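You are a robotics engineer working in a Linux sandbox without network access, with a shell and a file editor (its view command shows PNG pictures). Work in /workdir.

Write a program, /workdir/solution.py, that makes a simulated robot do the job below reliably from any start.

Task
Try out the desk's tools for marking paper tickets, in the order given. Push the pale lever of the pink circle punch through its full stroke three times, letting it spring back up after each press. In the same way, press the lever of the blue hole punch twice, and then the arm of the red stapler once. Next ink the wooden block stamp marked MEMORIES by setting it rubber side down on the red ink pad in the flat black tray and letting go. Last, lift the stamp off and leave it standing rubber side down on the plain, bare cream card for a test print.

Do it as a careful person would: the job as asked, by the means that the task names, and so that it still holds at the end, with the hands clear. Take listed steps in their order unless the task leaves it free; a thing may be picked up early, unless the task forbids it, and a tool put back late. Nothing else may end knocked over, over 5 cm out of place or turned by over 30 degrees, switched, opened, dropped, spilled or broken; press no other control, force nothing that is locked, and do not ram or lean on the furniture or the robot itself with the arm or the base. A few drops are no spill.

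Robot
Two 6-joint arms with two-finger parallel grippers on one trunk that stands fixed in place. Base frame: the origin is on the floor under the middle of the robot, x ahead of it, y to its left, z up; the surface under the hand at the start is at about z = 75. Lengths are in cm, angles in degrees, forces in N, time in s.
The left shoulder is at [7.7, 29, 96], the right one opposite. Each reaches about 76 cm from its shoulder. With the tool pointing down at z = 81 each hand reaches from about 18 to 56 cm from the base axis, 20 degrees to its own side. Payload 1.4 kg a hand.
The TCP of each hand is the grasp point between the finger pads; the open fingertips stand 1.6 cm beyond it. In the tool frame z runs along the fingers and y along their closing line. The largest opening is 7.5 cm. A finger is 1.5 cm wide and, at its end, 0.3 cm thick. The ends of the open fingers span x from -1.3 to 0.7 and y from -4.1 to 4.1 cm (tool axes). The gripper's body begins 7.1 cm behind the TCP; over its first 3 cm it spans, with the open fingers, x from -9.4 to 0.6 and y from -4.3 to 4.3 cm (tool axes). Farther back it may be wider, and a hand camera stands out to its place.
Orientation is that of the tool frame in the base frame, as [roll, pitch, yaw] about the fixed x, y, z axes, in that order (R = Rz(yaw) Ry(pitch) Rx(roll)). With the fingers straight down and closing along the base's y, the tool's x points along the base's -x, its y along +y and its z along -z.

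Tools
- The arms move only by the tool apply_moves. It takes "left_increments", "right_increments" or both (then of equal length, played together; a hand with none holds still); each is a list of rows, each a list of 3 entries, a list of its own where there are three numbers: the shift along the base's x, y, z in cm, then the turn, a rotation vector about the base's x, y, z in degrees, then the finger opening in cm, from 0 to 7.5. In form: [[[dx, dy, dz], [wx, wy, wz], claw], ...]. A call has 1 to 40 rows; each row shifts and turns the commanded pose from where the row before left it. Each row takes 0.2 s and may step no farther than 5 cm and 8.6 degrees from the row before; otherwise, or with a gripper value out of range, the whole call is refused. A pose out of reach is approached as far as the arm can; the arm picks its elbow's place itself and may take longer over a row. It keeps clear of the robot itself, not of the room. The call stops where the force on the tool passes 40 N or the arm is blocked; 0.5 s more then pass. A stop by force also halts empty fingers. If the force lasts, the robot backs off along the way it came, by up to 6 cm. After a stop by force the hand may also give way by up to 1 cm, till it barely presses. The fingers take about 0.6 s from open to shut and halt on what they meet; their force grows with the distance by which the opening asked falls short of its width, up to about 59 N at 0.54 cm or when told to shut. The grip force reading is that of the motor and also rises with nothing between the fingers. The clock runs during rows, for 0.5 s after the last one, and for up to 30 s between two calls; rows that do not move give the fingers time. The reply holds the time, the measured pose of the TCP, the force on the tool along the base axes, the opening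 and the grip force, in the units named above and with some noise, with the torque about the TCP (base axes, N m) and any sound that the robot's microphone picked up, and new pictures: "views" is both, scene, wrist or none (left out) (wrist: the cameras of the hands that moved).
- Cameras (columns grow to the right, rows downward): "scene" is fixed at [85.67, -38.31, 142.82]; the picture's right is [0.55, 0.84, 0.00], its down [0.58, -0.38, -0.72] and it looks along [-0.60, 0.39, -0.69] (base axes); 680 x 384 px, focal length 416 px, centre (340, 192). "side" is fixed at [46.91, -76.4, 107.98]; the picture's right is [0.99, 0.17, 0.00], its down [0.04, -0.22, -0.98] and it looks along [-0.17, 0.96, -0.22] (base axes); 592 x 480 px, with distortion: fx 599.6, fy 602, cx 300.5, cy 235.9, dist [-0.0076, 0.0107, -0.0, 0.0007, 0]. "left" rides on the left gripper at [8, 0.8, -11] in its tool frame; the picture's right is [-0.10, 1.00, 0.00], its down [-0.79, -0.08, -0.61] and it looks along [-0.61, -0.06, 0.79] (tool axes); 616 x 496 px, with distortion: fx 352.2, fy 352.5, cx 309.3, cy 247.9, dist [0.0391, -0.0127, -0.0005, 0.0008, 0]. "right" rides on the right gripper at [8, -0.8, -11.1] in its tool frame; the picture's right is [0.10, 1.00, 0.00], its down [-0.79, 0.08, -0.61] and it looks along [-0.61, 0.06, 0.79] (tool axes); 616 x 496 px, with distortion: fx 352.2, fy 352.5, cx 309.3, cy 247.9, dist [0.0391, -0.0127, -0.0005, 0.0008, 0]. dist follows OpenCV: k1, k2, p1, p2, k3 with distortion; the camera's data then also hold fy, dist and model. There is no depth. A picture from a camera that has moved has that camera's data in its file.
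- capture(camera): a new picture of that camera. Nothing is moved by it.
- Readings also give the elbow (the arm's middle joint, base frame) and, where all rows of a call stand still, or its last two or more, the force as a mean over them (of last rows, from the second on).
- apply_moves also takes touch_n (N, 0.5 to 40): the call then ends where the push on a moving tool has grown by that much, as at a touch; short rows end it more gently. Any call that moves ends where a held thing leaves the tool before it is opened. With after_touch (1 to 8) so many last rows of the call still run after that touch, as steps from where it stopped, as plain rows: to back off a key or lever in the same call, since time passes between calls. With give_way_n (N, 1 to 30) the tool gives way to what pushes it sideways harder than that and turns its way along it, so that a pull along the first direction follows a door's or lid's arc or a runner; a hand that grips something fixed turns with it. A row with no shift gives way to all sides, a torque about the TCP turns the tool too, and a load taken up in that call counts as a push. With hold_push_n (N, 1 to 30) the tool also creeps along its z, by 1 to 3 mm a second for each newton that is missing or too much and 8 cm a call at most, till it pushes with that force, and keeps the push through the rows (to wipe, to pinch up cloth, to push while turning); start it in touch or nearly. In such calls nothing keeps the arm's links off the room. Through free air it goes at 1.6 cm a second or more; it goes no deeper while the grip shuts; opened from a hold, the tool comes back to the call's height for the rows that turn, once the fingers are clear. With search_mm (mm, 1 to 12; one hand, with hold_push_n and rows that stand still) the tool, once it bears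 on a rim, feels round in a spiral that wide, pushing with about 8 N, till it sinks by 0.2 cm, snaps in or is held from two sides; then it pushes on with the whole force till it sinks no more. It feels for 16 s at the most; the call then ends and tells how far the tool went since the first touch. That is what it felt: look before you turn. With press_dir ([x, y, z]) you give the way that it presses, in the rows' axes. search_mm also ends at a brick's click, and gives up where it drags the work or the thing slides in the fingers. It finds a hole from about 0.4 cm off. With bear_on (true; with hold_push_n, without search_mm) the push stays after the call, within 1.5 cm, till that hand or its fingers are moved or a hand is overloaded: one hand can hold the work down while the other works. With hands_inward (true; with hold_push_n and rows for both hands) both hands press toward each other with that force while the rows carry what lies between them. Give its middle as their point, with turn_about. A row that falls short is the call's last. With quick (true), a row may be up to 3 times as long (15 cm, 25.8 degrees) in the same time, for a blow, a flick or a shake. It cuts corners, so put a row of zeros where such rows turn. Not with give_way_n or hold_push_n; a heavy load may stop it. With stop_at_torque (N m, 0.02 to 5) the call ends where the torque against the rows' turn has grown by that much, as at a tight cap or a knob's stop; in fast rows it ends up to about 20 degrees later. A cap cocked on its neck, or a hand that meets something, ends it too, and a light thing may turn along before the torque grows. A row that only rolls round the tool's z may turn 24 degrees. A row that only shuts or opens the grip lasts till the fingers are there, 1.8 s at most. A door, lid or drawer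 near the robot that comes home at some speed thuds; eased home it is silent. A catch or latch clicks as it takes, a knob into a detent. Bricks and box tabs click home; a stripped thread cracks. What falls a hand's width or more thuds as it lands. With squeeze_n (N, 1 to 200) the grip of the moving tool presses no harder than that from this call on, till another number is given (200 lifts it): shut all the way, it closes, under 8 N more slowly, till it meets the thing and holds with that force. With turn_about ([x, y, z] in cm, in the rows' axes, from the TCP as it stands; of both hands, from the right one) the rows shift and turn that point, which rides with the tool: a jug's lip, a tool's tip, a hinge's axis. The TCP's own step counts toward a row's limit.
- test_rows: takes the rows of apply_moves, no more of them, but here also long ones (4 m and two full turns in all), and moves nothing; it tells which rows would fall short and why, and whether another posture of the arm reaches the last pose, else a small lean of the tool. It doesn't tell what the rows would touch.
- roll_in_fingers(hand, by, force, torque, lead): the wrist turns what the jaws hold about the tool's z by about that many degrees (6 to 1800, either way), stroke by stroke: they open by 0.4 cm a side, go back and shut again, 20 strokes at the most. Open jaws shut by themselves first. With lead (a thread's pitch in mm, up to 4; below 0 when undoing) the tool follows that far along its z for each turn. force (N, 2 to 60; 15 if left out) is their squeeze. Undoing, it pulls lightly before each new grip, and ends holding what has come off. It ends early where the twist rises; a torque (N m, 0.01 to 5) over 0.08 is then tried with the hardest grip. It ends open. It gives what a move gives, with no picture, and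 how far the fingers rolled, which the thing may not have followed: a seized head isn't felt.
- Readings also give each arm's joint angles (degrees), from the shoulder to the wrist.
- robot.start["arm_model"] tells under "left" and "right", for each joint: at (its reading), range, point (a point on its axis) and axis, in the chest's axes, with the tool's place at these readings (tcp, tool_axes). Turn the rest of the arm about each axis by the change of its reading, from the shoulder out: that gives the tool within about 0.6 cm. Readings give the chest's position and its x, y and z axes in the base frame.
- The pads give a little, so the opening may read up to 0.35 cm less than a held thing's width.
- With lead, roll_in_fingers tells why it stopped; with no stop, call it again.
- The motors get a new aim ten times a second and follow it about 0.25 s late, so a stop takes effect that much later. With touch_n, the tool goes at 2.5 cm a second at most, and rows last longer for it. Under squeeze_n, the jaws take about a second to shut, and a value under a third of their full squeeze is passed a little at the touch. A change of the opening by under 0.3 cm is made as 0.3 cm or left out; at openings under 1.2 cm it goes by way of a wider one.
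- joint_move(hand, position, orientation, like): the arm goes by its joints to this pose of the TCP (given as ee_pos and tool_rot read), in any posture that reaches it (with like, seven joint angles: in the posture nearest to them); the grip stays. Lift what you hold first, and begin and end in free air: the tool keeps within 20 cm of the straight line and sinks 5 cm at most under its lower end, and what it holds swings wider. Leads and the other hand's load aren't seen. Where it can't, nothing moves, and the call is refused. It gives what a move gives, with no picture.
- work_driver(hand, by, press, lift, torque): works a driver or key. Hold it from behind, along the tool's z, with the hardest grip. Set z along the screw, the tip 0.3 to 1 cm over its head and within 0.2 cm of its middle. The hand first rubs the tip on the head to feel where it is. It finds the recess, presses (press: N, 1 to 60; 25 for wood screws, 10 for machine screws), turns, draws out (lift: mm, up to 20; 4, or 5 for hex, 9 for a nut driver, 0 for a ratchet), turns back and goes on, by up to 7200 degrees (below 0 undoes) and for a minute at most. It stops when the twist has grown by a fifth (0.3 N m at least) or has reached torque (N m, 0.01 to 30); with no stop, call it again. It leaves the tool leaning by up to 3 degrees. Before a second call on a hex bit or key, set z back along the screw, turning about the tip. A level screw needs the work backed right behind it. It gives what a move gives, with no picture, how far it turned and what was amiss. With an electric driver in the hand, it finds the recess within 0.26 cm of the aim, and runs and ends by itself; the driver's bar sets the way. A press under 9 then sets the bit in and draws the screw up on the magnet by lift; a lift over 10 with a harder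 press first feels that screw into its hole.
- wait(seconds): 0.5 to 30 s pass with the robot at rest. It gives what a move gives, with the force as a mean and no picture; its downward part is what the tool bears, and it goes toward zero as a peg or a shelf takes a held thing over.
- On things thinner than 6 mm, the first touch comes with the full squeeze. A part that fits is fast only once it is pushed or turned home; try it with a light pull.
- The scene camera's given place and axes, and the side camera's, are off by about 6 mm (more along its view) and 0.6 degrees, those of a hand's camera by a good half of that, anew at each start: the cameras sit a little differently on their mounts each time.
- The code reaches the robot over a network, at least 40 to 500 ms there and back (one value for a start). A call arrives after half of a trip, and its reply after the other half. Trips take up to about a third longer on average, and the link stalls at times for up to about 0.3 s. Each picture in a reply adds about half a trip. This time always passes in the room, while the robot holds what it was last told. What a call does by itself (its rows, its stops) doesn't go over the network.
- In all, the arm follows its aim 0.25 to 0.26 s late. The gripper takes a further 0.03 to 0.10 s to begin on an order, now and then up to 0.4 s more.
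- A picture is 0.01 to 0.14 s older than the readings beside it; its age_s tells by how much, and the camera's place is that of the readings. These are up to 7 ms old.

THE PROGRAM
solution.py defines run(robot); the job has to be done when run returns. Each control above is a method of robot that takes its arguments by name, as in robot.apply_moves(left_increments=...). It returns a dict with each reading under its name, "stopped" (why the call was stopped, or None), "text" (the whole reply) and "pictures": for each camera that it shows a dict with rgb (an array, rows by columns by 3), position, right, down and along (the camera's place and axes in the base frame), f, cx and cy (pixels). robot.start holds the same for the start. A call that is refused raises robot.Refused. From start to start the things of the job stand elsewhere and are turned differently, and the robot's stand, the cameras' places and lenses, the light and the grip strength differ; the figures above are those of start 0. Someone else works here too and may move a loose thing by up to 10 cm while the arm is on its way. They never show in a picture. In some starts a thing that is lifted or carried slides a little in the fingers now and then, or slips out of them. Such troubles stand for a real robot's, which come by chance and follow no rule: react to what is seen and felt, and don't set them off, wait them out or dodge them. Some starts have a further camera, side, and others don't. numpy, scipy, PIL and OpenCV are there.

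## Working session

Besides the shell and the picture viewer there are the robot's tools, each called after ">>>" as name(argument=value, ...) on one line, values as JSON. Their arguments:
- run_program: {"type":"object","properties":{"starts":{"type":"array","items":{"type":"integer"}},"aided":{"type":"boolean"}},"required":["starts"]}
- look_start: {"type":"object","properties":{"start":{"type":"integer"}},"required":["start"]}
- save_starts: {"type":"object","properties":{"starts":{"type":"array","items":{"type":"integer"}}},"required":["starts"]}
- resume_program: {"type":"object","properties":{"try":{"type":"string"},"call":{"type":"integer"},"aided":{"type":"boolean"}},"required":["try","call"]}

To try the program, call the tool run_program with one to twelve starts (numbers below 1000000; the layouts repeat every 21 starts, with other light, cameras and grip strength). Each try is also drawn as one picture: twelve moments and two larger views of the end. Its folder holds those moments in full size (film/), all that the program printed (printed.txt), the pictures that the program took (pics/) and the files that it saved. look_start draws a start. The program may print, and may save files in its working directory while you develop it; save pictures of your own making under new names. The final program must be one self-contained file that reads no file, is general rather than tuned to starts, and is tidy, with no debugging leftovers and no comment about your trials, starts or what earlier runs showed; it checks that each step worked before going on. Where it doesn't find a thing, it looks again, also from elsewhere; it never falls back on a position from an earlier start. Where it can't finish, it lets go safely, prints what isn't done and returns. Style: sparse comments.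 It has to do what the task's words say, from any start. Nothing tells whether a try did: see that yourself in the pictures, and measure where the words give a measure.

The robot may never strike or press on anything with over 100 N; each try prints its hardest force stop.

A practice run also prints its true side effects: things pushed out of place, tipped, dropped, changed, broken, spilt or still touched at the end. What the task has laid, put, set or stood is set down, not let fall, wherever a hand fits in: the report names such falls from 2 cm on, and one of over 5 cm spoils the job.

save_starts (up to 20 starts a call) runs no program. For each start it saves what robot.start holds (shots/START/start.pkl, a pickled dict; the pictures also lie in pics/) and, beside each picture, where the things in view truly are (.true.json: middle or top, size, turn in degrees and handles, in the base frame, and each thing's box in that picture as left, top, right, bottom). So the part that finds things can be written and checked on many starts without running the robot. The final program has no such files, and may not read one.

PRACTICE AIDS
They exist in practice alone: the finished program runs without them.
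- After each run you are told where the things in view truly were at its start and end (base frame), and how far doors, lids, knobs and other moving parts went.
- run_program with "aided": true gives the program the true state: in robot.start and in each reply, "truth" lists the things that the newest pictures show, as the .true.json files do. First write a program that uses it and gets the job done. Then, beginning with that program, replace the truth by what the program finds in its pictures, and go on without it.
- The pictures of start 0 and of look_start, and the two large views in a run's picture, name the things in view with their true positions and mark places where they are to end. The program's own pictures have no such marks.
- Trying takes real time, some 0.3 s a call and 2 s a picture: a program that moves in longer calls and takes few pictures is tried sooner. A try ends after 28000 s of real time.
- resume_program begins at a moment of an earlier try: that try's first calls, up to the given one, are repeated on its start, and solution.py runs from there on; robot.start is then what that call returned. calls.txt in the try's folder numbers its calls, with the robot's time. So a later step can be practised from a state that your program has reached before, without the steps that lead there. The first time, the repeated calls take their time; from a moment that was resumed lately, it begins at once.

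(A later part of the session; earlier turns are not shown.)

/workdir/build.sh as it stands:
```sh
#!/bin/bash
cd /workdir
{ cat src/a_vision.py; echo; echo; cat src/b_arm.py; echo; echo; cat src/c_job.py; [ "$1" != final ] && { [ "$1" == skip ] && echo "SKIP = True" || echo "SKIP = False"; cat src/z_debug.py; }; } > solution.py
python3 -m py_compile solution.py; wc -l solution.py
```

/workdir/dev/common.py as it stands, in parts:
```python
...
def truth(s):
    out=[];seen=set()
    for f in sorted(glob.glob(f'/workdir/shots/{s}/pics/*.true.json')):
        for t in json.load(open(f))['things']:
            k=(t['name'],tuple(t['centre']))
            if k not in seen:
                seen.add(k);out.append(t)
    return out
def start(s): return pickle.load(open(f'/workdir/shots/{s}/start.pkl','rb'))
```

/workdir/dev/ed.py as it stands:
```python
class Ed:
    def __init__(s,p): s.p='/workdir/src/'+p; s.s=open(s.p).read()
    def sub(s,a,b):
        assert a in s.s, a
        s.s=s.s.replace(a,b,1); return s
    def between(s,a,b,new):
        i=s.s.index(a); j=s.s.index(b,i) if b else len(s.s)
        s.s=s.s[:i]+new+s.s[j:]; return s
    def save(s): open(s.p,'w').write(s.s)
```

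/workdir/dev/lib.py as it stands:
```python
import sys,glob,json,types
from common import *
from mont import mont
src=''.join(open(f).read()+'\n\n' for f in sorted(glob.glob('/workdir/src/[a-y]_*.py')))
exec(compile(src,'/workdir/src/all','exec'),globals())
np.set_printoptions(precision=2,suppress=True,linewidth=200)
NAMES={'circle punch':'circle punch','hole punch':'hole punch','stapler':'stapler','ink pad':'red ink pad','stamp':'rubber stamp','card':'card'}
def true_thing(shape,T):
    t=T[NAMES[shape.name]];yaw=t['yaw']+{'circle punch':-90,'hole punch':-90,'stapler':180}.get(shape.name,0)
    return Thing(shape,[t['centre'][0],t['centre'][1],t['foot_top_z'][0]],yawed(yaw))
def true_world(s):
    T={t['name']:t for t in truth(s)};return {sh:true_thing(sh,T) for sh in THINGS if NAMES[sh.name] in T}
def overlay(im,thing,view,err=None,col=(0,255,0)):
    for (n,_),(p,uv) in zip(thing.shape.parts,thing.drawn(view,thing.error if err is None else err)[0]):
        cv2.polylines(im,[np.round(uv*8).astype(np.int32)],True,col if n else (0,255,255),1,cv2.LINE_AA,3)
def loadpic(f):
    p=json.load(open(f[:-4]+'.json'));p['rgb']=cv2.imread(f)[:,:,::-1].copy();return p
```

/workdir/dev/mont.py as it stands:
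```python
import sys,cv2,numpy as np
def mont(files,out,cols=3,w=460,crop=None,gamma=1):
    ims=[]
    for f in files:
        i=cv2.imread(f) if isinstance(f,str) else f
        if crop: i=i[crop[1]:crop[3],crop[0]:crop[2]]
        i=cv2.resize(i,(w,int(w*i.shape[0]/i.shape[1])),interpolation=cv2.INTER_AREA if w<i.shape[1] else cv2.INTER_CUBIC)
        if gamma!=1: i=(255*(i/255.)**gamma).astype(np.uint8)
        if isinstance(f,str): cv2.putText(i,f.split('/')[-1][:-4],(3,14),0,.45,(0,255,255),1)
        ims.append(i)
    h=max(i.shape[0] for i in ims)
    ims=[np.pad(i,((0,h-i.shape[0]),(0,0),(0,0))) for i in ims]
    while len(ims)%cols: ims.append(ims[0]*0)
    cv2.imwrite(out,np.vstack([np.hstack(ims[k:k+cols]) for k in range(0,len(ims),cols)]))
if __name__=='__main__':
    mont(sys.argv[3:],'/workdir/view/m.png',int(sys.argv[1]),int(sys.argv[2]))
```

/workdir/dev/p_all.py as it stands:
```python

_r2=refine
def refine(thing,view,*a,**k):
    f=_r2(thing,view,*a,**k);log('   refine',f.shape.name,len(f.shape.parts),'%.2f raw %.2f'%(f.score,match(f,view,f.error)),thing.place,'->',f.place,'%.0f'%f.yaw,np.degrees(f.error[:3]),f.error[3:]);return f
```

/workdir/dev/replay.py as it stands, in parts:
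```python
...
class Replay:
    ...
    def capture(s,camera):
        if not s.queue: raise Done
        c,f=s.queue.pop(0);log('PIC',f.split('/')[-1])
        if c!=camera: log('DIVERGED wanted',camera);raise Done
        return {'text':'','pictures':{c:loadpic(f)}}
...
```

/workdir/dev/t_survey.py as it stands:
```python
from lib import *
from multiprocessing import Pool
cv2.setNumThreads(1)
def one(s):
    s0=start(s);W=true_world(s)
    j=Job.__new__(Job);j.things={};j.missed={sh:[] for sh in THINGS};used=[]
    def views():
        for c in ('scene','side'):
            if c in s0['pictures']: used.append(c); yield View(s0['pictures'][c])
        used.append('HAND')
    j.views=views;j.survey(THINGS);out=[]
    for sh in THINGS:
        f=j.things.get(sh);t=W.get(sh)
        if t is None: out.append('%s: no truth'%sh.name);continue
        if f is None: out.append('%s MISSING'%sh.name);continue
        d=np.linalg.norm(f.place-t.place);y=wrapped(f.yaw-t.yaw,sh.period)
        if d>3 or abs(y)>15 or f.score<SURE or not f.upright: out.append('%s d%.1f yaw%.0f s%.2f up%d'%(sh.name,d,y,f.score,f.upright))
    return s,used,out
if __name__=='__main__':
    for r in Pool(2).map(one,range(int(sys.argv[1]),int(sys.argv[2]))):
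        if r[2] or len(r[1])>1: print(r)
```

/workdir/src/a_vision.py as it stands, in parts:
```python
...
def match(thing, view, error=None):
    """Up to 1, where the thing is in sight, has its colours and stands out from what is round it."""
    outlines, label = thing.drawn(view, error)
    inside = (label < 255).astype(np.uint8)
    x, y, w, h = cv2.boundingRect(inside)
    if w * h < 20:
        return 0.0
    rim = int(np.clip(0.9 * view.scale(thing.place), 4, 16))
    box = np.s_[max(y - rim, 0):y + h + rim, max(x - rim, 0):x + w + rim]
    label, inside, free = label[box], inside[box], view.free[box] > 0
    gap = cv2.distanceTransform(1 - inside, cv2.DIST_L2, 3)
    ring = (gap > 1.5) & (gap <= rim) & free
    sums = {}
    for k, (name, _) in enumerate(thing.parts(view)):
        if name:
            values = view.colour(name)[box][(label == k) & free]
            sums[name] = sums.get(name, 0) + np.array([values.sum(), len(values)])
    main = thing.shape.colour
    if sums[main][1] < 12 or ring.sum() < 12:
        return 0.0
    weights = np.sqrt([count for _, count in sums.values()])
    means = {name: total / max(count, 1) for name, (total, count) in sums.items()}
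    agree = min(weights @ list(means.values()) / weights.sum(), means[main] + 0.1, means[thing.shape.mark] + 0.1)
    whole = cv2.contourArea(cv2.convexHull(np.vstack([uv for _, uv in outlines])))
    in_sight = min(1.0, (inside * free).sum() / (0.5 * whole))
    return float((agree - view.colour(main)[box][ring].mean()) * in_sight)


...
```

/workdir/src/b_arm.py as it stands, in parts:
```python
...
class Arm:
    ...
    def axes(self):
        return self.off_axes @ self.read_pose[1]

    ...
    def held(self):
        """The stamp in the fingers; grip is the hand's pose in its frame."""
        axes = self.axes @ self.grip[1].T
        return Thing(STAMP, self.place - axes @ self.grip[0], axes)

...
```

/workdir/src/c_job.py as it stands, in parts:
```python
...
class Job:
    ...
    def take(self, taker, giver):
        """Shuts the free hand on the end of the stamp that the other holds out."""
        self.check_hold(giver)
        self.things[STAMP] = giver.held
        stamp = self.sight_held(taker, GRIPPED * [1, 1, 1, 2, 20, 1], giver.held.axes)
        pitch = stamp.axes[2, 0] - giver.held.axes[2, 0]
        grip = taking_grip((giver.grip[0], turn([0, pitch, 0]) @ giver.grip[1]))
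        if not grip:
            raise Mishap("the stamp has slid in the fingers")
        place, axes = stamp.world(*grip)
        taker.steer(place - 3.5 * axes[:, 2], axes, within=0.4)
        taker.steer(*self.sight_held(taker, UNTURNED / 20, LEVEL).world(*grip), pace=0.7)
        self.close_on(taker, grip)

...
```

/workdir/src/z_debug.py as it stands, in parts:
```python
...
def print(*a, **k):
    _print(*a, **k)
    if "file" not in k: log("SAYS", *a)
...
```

View /workdir/view/m.png

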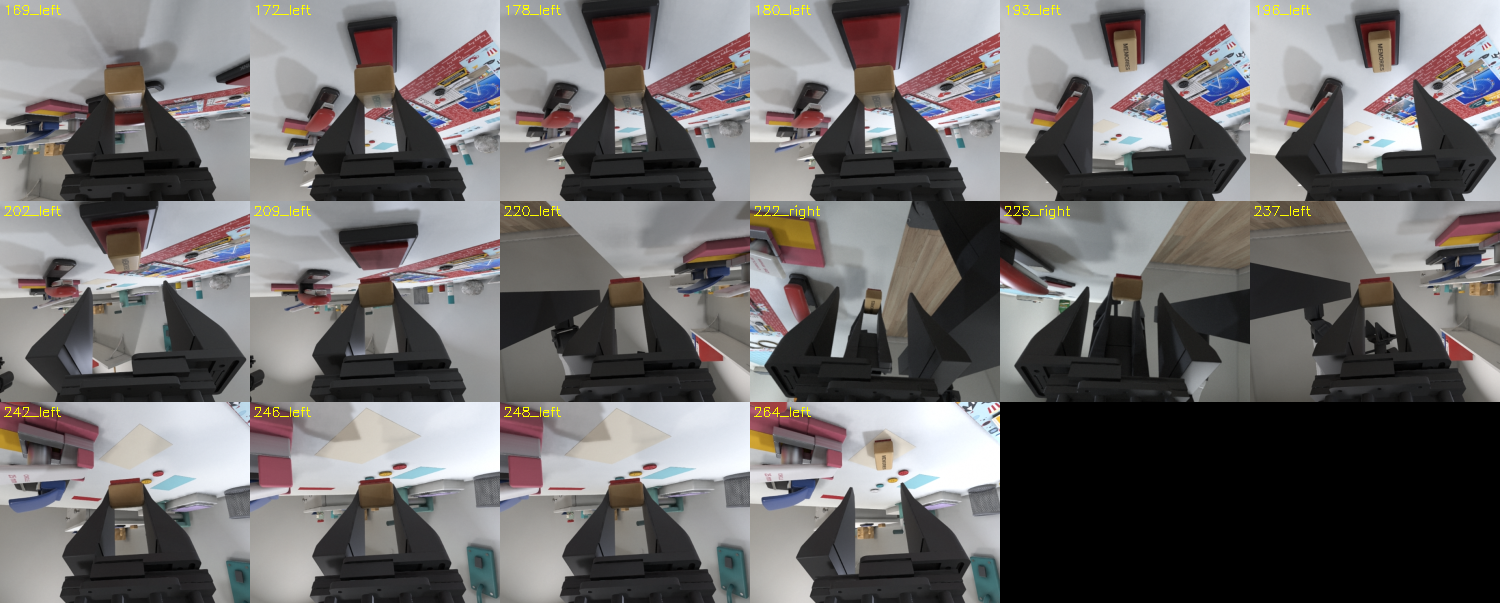

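```bash
cd /workdir/dev; OMP_NUM_THREADS=1 PATCH=p_all.py python3 replay.py 030_start4203; awk '/PIC 222/,/XXX/' ../view/replay/log.txt | cut -c1-200; python3 -c "
from mont import mont
mont(['../view/replay/fit22.jpg','../view/replay/fit23.jpg'],'../view/m.png',2,700,(160,130,460,340),0.6)"; grep -h "held" ../runs/02[5-8]*/log.txt ../runs/031*/log.txt | grep FIT
```

```text
PIC 222_right.png
  #107 t0 capture<view<sight_held right   p None F None w None 
   refine stamp 2 0.63 raw 0.63 [31.04  2.72 79.61] -> [30.54  1.41 79.31] -91 [-0.14 -0.14  0.45] [0.03 0.06 0.05]
   refine stamp 3 0.57 raw 0.57 [31.04  2.72 79.61] -> [30.49  4.94 78.2 ] -90 [ 0.22 -0.03  0.05] [ 0.04 -0.09  0.24]
FIT 22 held stamp* 0.57 [30.49  4.94 78.2 ] yaw -90 pitch 1 err [ 0.22 -0.03] 0.24
   off [ 0.03 -0.1   0.42]
  #108 t0 steer<take<hand_over r 11 [-0.52  8.88 -6.97] p [30.46  0.25 82.24] F [0, 0, 0] w 7.5 
PIC 225_right.png
  #110 t0 capture<view<sight_held right   p None F None w None 
   refine stamp 2 0.83 raw 0.92 [30.49  4.94 78.2 ] -> [30.53  4.05 78.2 ] -90 [ 2.45 -0.17  0.09] [-0.04  0.89 -1.46]
   refine stamp 3 0.92 raw 0.92 [30.49  4.94 78.2 ] -> [30.51  4.34 78.2 ] -90 [ 0.27 -0.48 -0.02] [-0.02  0.6  -1.46]
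FIT 23 held stamp* 0.92 [30.51  4.34 78.2 ] yaw -90 pitch 1 err [ 0.27 -0.48] -1.46
   off [ 0.02  0.5  -1.04]
  #111 t0 steer<take<hand_over r 4 [-0.22  1.22 -0.79] p [30.5   1.67 81.37] F [0, 0, 0] w 7.5 
  #112 t0 set_fingers<close_on<close_on r 4 [0. 0. 0.] p [30.5   1.67 81.37] F [0, 0, 0] w 2.900000000000001 
CLOSE right grip [2.2 0.  2.1] head -180 tilt 49 F [0, 0, 0] w 2.900000000000001
  #113 t0 set_fingers<hand_over<stand_stamp l 4 [0. 0. 0.] p [31.04  4.81 80.15] F [0, 0, 0] w 7.5 
  #114 t0 steer<hand_over<stand_stamp l 6 [-0.01  4.96  3.38] p [31.03  9.77 83.53] F [0, 0, 0] w 7.5 
PIC 237_left.png
DIVERGED wanted right
    grip [2.2 0.  2.1] head -180 tilt 49
FIT 15 held stamp 0.88 [31.12 10.45 81.66] yaw -89 pitch 9 err [ 0.54 -0.19] 0.15
FIT 18 held stamp 0.90 [31.17 10.14 81.76] yaw -89 pitch 11 err [ 0.53 -0.19] 0.09
FIT 21 held stamp 0.93 [31.18  8.55 78.48] yaw -89 pitch 13 err [ 0.66 -0.07] 0.14
FIT 22 held stamp 0.93 [31.32  8.67 78.48] yaw -89 pitch 13 err [0.03 0.43] 0.01
FIT 22 held stamp 0.93 [30.38  3.99 78.94] yaw -91 pitch 12 err [ 0.52 -0.  ] 0.10
FIT 23 held stamp 0.95 [30.48  3.64 78.94] yaw -91 pitch 12 err [ 0.03 -0.37] -0.72
FIT 21 held stamp 0.92 [33.83  4.61 78.83] yaw -88 pitch 9 err [ 0.46 -0.28] 0.13
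FIT 22 held stamp 0.95 [34.09  4.35 78.83] yaw -88 pitch 9 err [-2.91  0.  ] -0.68
FIT 21 held stamp 0.90 [31.32 11.93 79.03] yaw -90 pitch 12 err [ 0.53 -0.33] 0.05
FIT 22 held stamp 0.94 [31.33 11.92 79.03] yaw -90 pitch 12 err [-0.01  1.  ] -0.39
FIT 22 held stamp 0.92 [31.03  3.27 78.64] yaw -91 pitch 10 err [ 0.53 -0.21] 0.15
FIT 23 held stamp 0.92 [31.08  3.06 78.64] yaw -91 pitch 10 err [0.05 0.16] -0.61
FIT 22 held stamp 0.88 [30.52  2.97 78.25] yaw -90 pitch 11 err [ 0.55 -0.47] 0.11
FIT 23 held stamp 0.96 [30.56  2.7  78.25] yaw -90 pitch 11 err [0.05 0.38] -0.43
```

View /workdir/view/m.png

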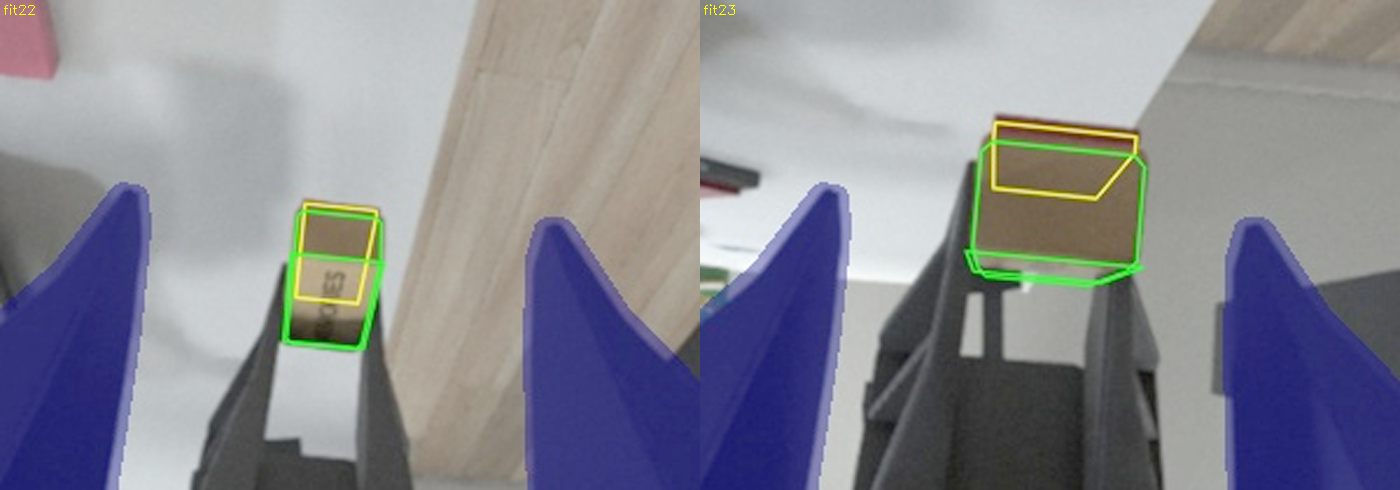

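```bash
cd /workdir; for f in runs/0[12]*/log.txt runs/031*/log.txt; do awk -v f=$f '/^MEET/{m=1} m&&/^CLOSE/{print f, $0; m=0}' $f; done | cut -c1-170; sed -n '/^18[0-9] /,/^20[0-2] /p' runs/030_start4203/calls.txt | tr '\n' ';'; sed -n '190,205p' runs/030_start4203/calls.txt | tr '\n' ';'; ls runs/030_start4203/film; python3 dev/mont.py 2 600 runs/030_start4203/pics/{220,237}_left.png
```

```text
runs/016_start15/log.txt CLOSE right grip [2.2 0.  2.1] head -180 tilt 65 F [-0.8, -1.8, 1.0] w 2.92
runs/016_start23/log.txt CLOSE right grip [2.2 0.  2.1] head -180 tilt 45 F [-1.0, -2.1, 0.4] w 2.93
runs/016_start6/log.txt CLOSE right grip [2.2 0.  2.1] head -180 tilt 61 F [-1.3, -2.1, 1.5] w 2.9
runs/017_start17/log.txt CLOSE right grip [2.2 0.  2.1] head -180 tilt 63 F [-3.4, -4.0, 1.3] w 2.92
runs/017_start3/log.txt CLOSE right grip [2.2 0.  2.1] head -180 tilt 45 F [-0.4, -1.0, 1.1] w 2.92
runs/018_start101/log.txt CLOSE right grip [2.2 0.  2.1] head -180 tilt 63 F [-0.7, -1.2, 2.1] w 2.92
runs/023_start42/log.txt CLOSE right grip [2.2 0.  2.1] head -180 tilt 51 F [-1.9, -2.0, 0.3] w 2.92
runs/026_start1010/log.txt CLOSE right grip [2.2 0.  2.1] head -180 tilt 63 F [-2.1, -3.4, 0.7] w 2.92
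runs/026_start1014/log.txt CLOSE right grip [2.2 0.  2.1] head -180 tilt 61 F [-2.7, -2.9, 0.9] w 2.91
runs/026_start1023/log.txt CLOSE right grip [2.2 0.  2.1] head -180 tilt 59 F [1.6, -0.7, 1.6] w 2.92
runs/026_start1025/log.txt CLOSE right grip [2.2 0.  2.1] head -180 tilt 65 F [-3.5, -3.3, 0.7] w 2.91
runs/027_start1011/log.txt CLOSE right grip [2.2 0.  2.1] head -180 tilt 59 F [-1.7, -2.1, 1.4] w 2.92
runs/031_start4203/log.txt CLOSE right grip [2.2 0.  2.1] head -180 tilt 61 F [-2.8, -1.1, 2.2] w 2.92
180 316.5 s apply_moves;181 322.4 s apply_moves;182 323.4 s apply_moves;183 325.5 s apply_moves;184 326.6 s wait;185 326.8 s capture;186 328.1 s wait;187 328.2 s capture;188 331.3 s apply_moves;189 332.4 s wait;190 332.6 s capture;191 334.2 s apply_moves;192 335.3 s apply_moves;193 341.5 s apply_moves;194 343.2 s apply_moves;195 345.0 s apply_moves;196 346.6 s apply_moves;197 348.3 s apply_moves;198 356.9 s apply_moves;199 358.2 s apply_moves;200 359.3 s wait;190 332.6 s capture;191 334.2 s apply_moves;192 335.3 s apply_moves;193 341.5 s apply_moves;194 343.2 s apply_moves;195 345.0 s apply_moves;196 346.6 s apply_moves;197 348.3 s apply_moves;198 356.9 s apply_moves;199 358.2 s apply_moves;200 359.3 s wait;201 359.4 s capture;202 365.3 s apply_moves;203 366.9 s apply_moves;204 368.0 s wait;205 368.2 s capture;00_0s.png
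01_23s.png
02_42s.png
03_67s.png
04_91s.png
05_117s.png
06_143s.png
07_180s.png
08_231s.png
09_288s.png
10_342s.png
11_407s.png
```

```bash
cd /workdir; sed -n '170,180p' runs/030_start4203/calls.txt | tr '\n' ';'; python3 -c "
import sys;sys.path.insert(0,'dev')
from mont import mont
import cv2
a=cv2.imread('runs/030_start4203/film/10_342s.png');print(a.shape)
h,w=a.shape[:2]
mont([a[int(h*.2):int(h*.7),int(w*.3):int(w*.65)],cv2.imread('runs/030_start4203/pics/220_left.png')[100:350,150:450],cv2.imread('runs/030_start4203/pics/237_left.png')[100:350,150:450]],'view/m.png',3,480,None,0.6)"
```

```text
170 294.3 s apply_moves;171 296.0 s apply_moves;172 297.0 s apply_moves;173 298.8 s apply_moves;174 300.3 s apply_moves;175 301.4 s wait;176 301.6 s capture;177 304.4 s apply_moves;178 313.0 s apply_moves;179 314.1 s apply_moves;180 316.5 s apply_moves;(400, 640, 3)
```

View /workdir/view/m.png

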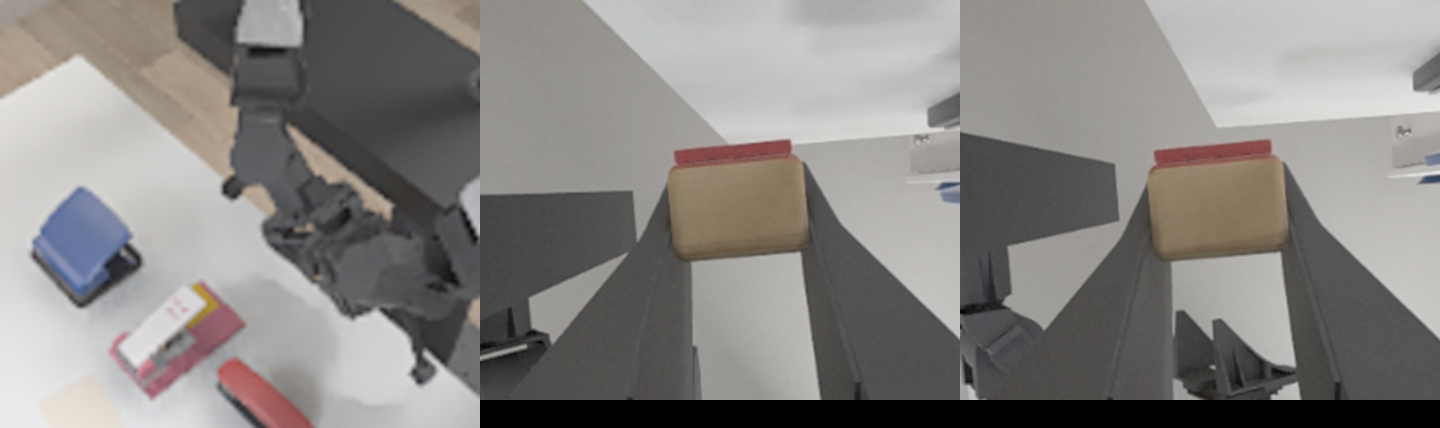

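```bash
cd /workdir/dev && python3 - <<'EOF'
from ed import Ed
Ed('c_job.py').sub('''        pitch = stamp.axes[2, 0] - giver.held.axes[2, 0]
''','''        # Both wrists sag, so the hands are nearer to each other by their readings than in truth.
        pitch = max(stamp.axes[2, 0] - giver.held.axes[2, 0], 0.15)
''').save()
s=open('replay.py').read()
s=s.replace("        c,f=s.queue.pop(0);","        if camera in('scene','side') and s.queue[0][0]!=camera: return {'text':'','pictures':{camera:s.start['pictures'][camera]}}\n        c,f=s.queue.pop(0);")
open('replay.py','w').write(s)
EOF
cd .. && ./build.sh && cd dev; r=4220;  OMP_NUM_THREADS=1 python3 replay.py 030_start$r;  awk '/PRESS stapler/,/XXX/' ../view/replay/log.txt | grep -v "^  #" | grep -v "^   off"| cut -c1-260 | head -24; python3 mont.py 4 380 ../runs/030_start4220/pics/{157_left,162_left,166_scene,170_left}.png
```

```text
1458 solution.py
```

View /workdir/view/m.png

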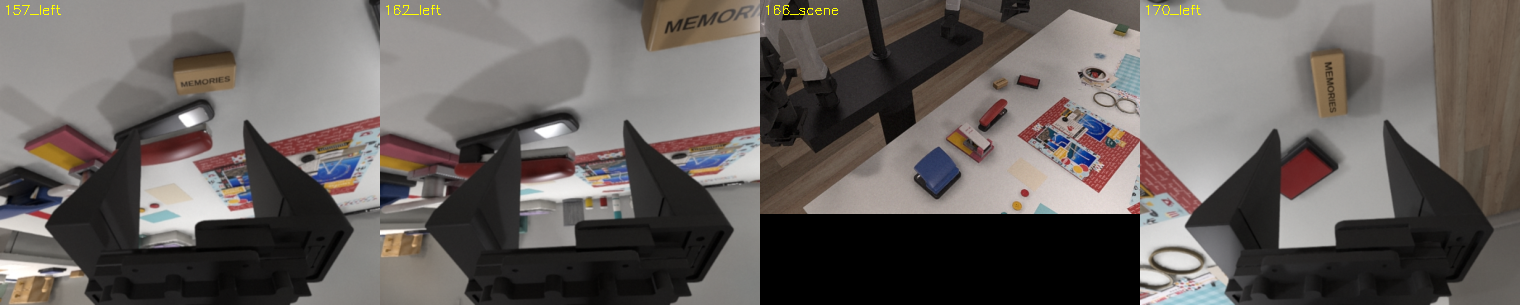

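```bash
cd /workdir/dev && python3 - <<'EOF'
from ed import Ed
Ed('a_vision.py').sub('means[thing.shape.mark] + 0.1','means[thing.shape.mark] + 0.2').save()
EOF
cd .. && ./build.sh && cd dev; OMP_NUM_THREADS=1 python3 replay.py 030_start4220;  awk '/PRESS stapler/,/XXX/' ../view/replay/log.txt | grep -v "^  #" | grep -v "^   off"| cut -c1-260 | head -20;  OMP_NUM_THREADS=1 python3 t_survey.py 0 40;  OMP_NUM_THREADS=1 timeout 300 python3 mock.py 2 6:move 3:slip1t12 14
```

```text
1458 solution.py
Trying again: the stamp has been moved.
Trying again: no hand can take the stamp to the ink pad.
PRESS stapler left head -21 tilt 10
PIC 136_left.png
FIT 8 sight stapler 0.95 [47.01  9.79 75.  ] yaw 93 pitch -0 err [ 1.79 -2.4 ] -0.20
PIC 139_left.png
FIT 9 sight stapler 0.94 [47.18  9.8  75.  ] yaw 94 pitch -0 err [-0.52  0.31] -0.13
AHEAD 1.3s
GRIP 0.1s left [-0.   -0.7   2.15] head -19 tilt 35 w6 direct 0.00 handing inf
PIC 157_left.png
FIT 10 sight stamp 0.98 [41.79 18.6  75.  ] yaw -108 pitch 0 err [ 0.64 -0.17] 0.58
GRIP 0.1s left [-0.   -0.7   2.15] head -18 tilt 35 w6 direct 0.00 handing inf
PIC 162_left.png
FIT 11 sight stamp 0.44 [36.98 25.06 75.  ] yaw -102 pitch 0 err [-0.29  0.34] 0.02
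SAYS Trying again: the stamp has been moved.
AHEAD 1.2s
GRIP 0.1s
SAYS Trying again: no hand can take the stamp to the ink pad.
AHEAD 1.2s
PIC 166_scene.png
SURVEY 1.0s circle punch [48.34 -4.9  75.  ] -178 0.95; hole punch [ 49.54 -22.27  75.  ] -178 0.93; stapler [47.37  9.98 75.  ] 94 0.94; ink pad [46.02 37.11 75.  ] 20 0.69; card [69.49 -2.18 75.  ] -4 0.95; stamp [37.43 27.99 75.  ] 79 0.93;
GRIP 0.1s left [0.   0.   2.25] head 79 tilt -0 w3 direct 0.00 handing inf
(2, ['scene', 'side'], [])
(7, ['scene', 'side'], [])
(23, ['scene', 'side'], [])
(32, ['scene', 'side'], [])
(33, ['scene', 'side', 'HAND'], ['stapler d1.6 yaw-179 s0.81 up1', 'ink pad d1.6 yaw-0 s0.61 up1'])
(34, ['scene', 'side'], [])
2 calls 172 strokes [3, 2, 1] lifts 3 off card [ 0. -0.  0.] up 1.00 held [] 
6:move calls 184 strokes [3, 2, 1] lifts 3 off card [0.  0.5 0. ] up 1.00 held [] ['rest [49.4 42.7] drop 0.2 up [0 0 1]', 'rest [62.4 -6. ] drop 0.4 up [0 0 1]']
Trying again: the stamp has been moved.
3:slip1t12 calls 195 strokes [3, 2, 1] lifts 4 off card [1. 0. 0.] up 1.00 held [] ['rest [41.  19.8] drop 8.6 up [ 0  0 -1]', 'rest [38.  39.9] drop 0.2 up [-1  0  0]', 'rest [49.7 29.4] drop 0.2 up [0 0 1]', 'rest [62.7 -3. ] drop 0.0 up [0 0 1]']
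Trying again: the stamp slipped out of the fingers.
Trying again: the stamp needs a new grip.
14 calls 156 strokes [3, 2, 1] lifts 2 off card [ 0.5 -0.   0. ] up 1.00 held [] 
```

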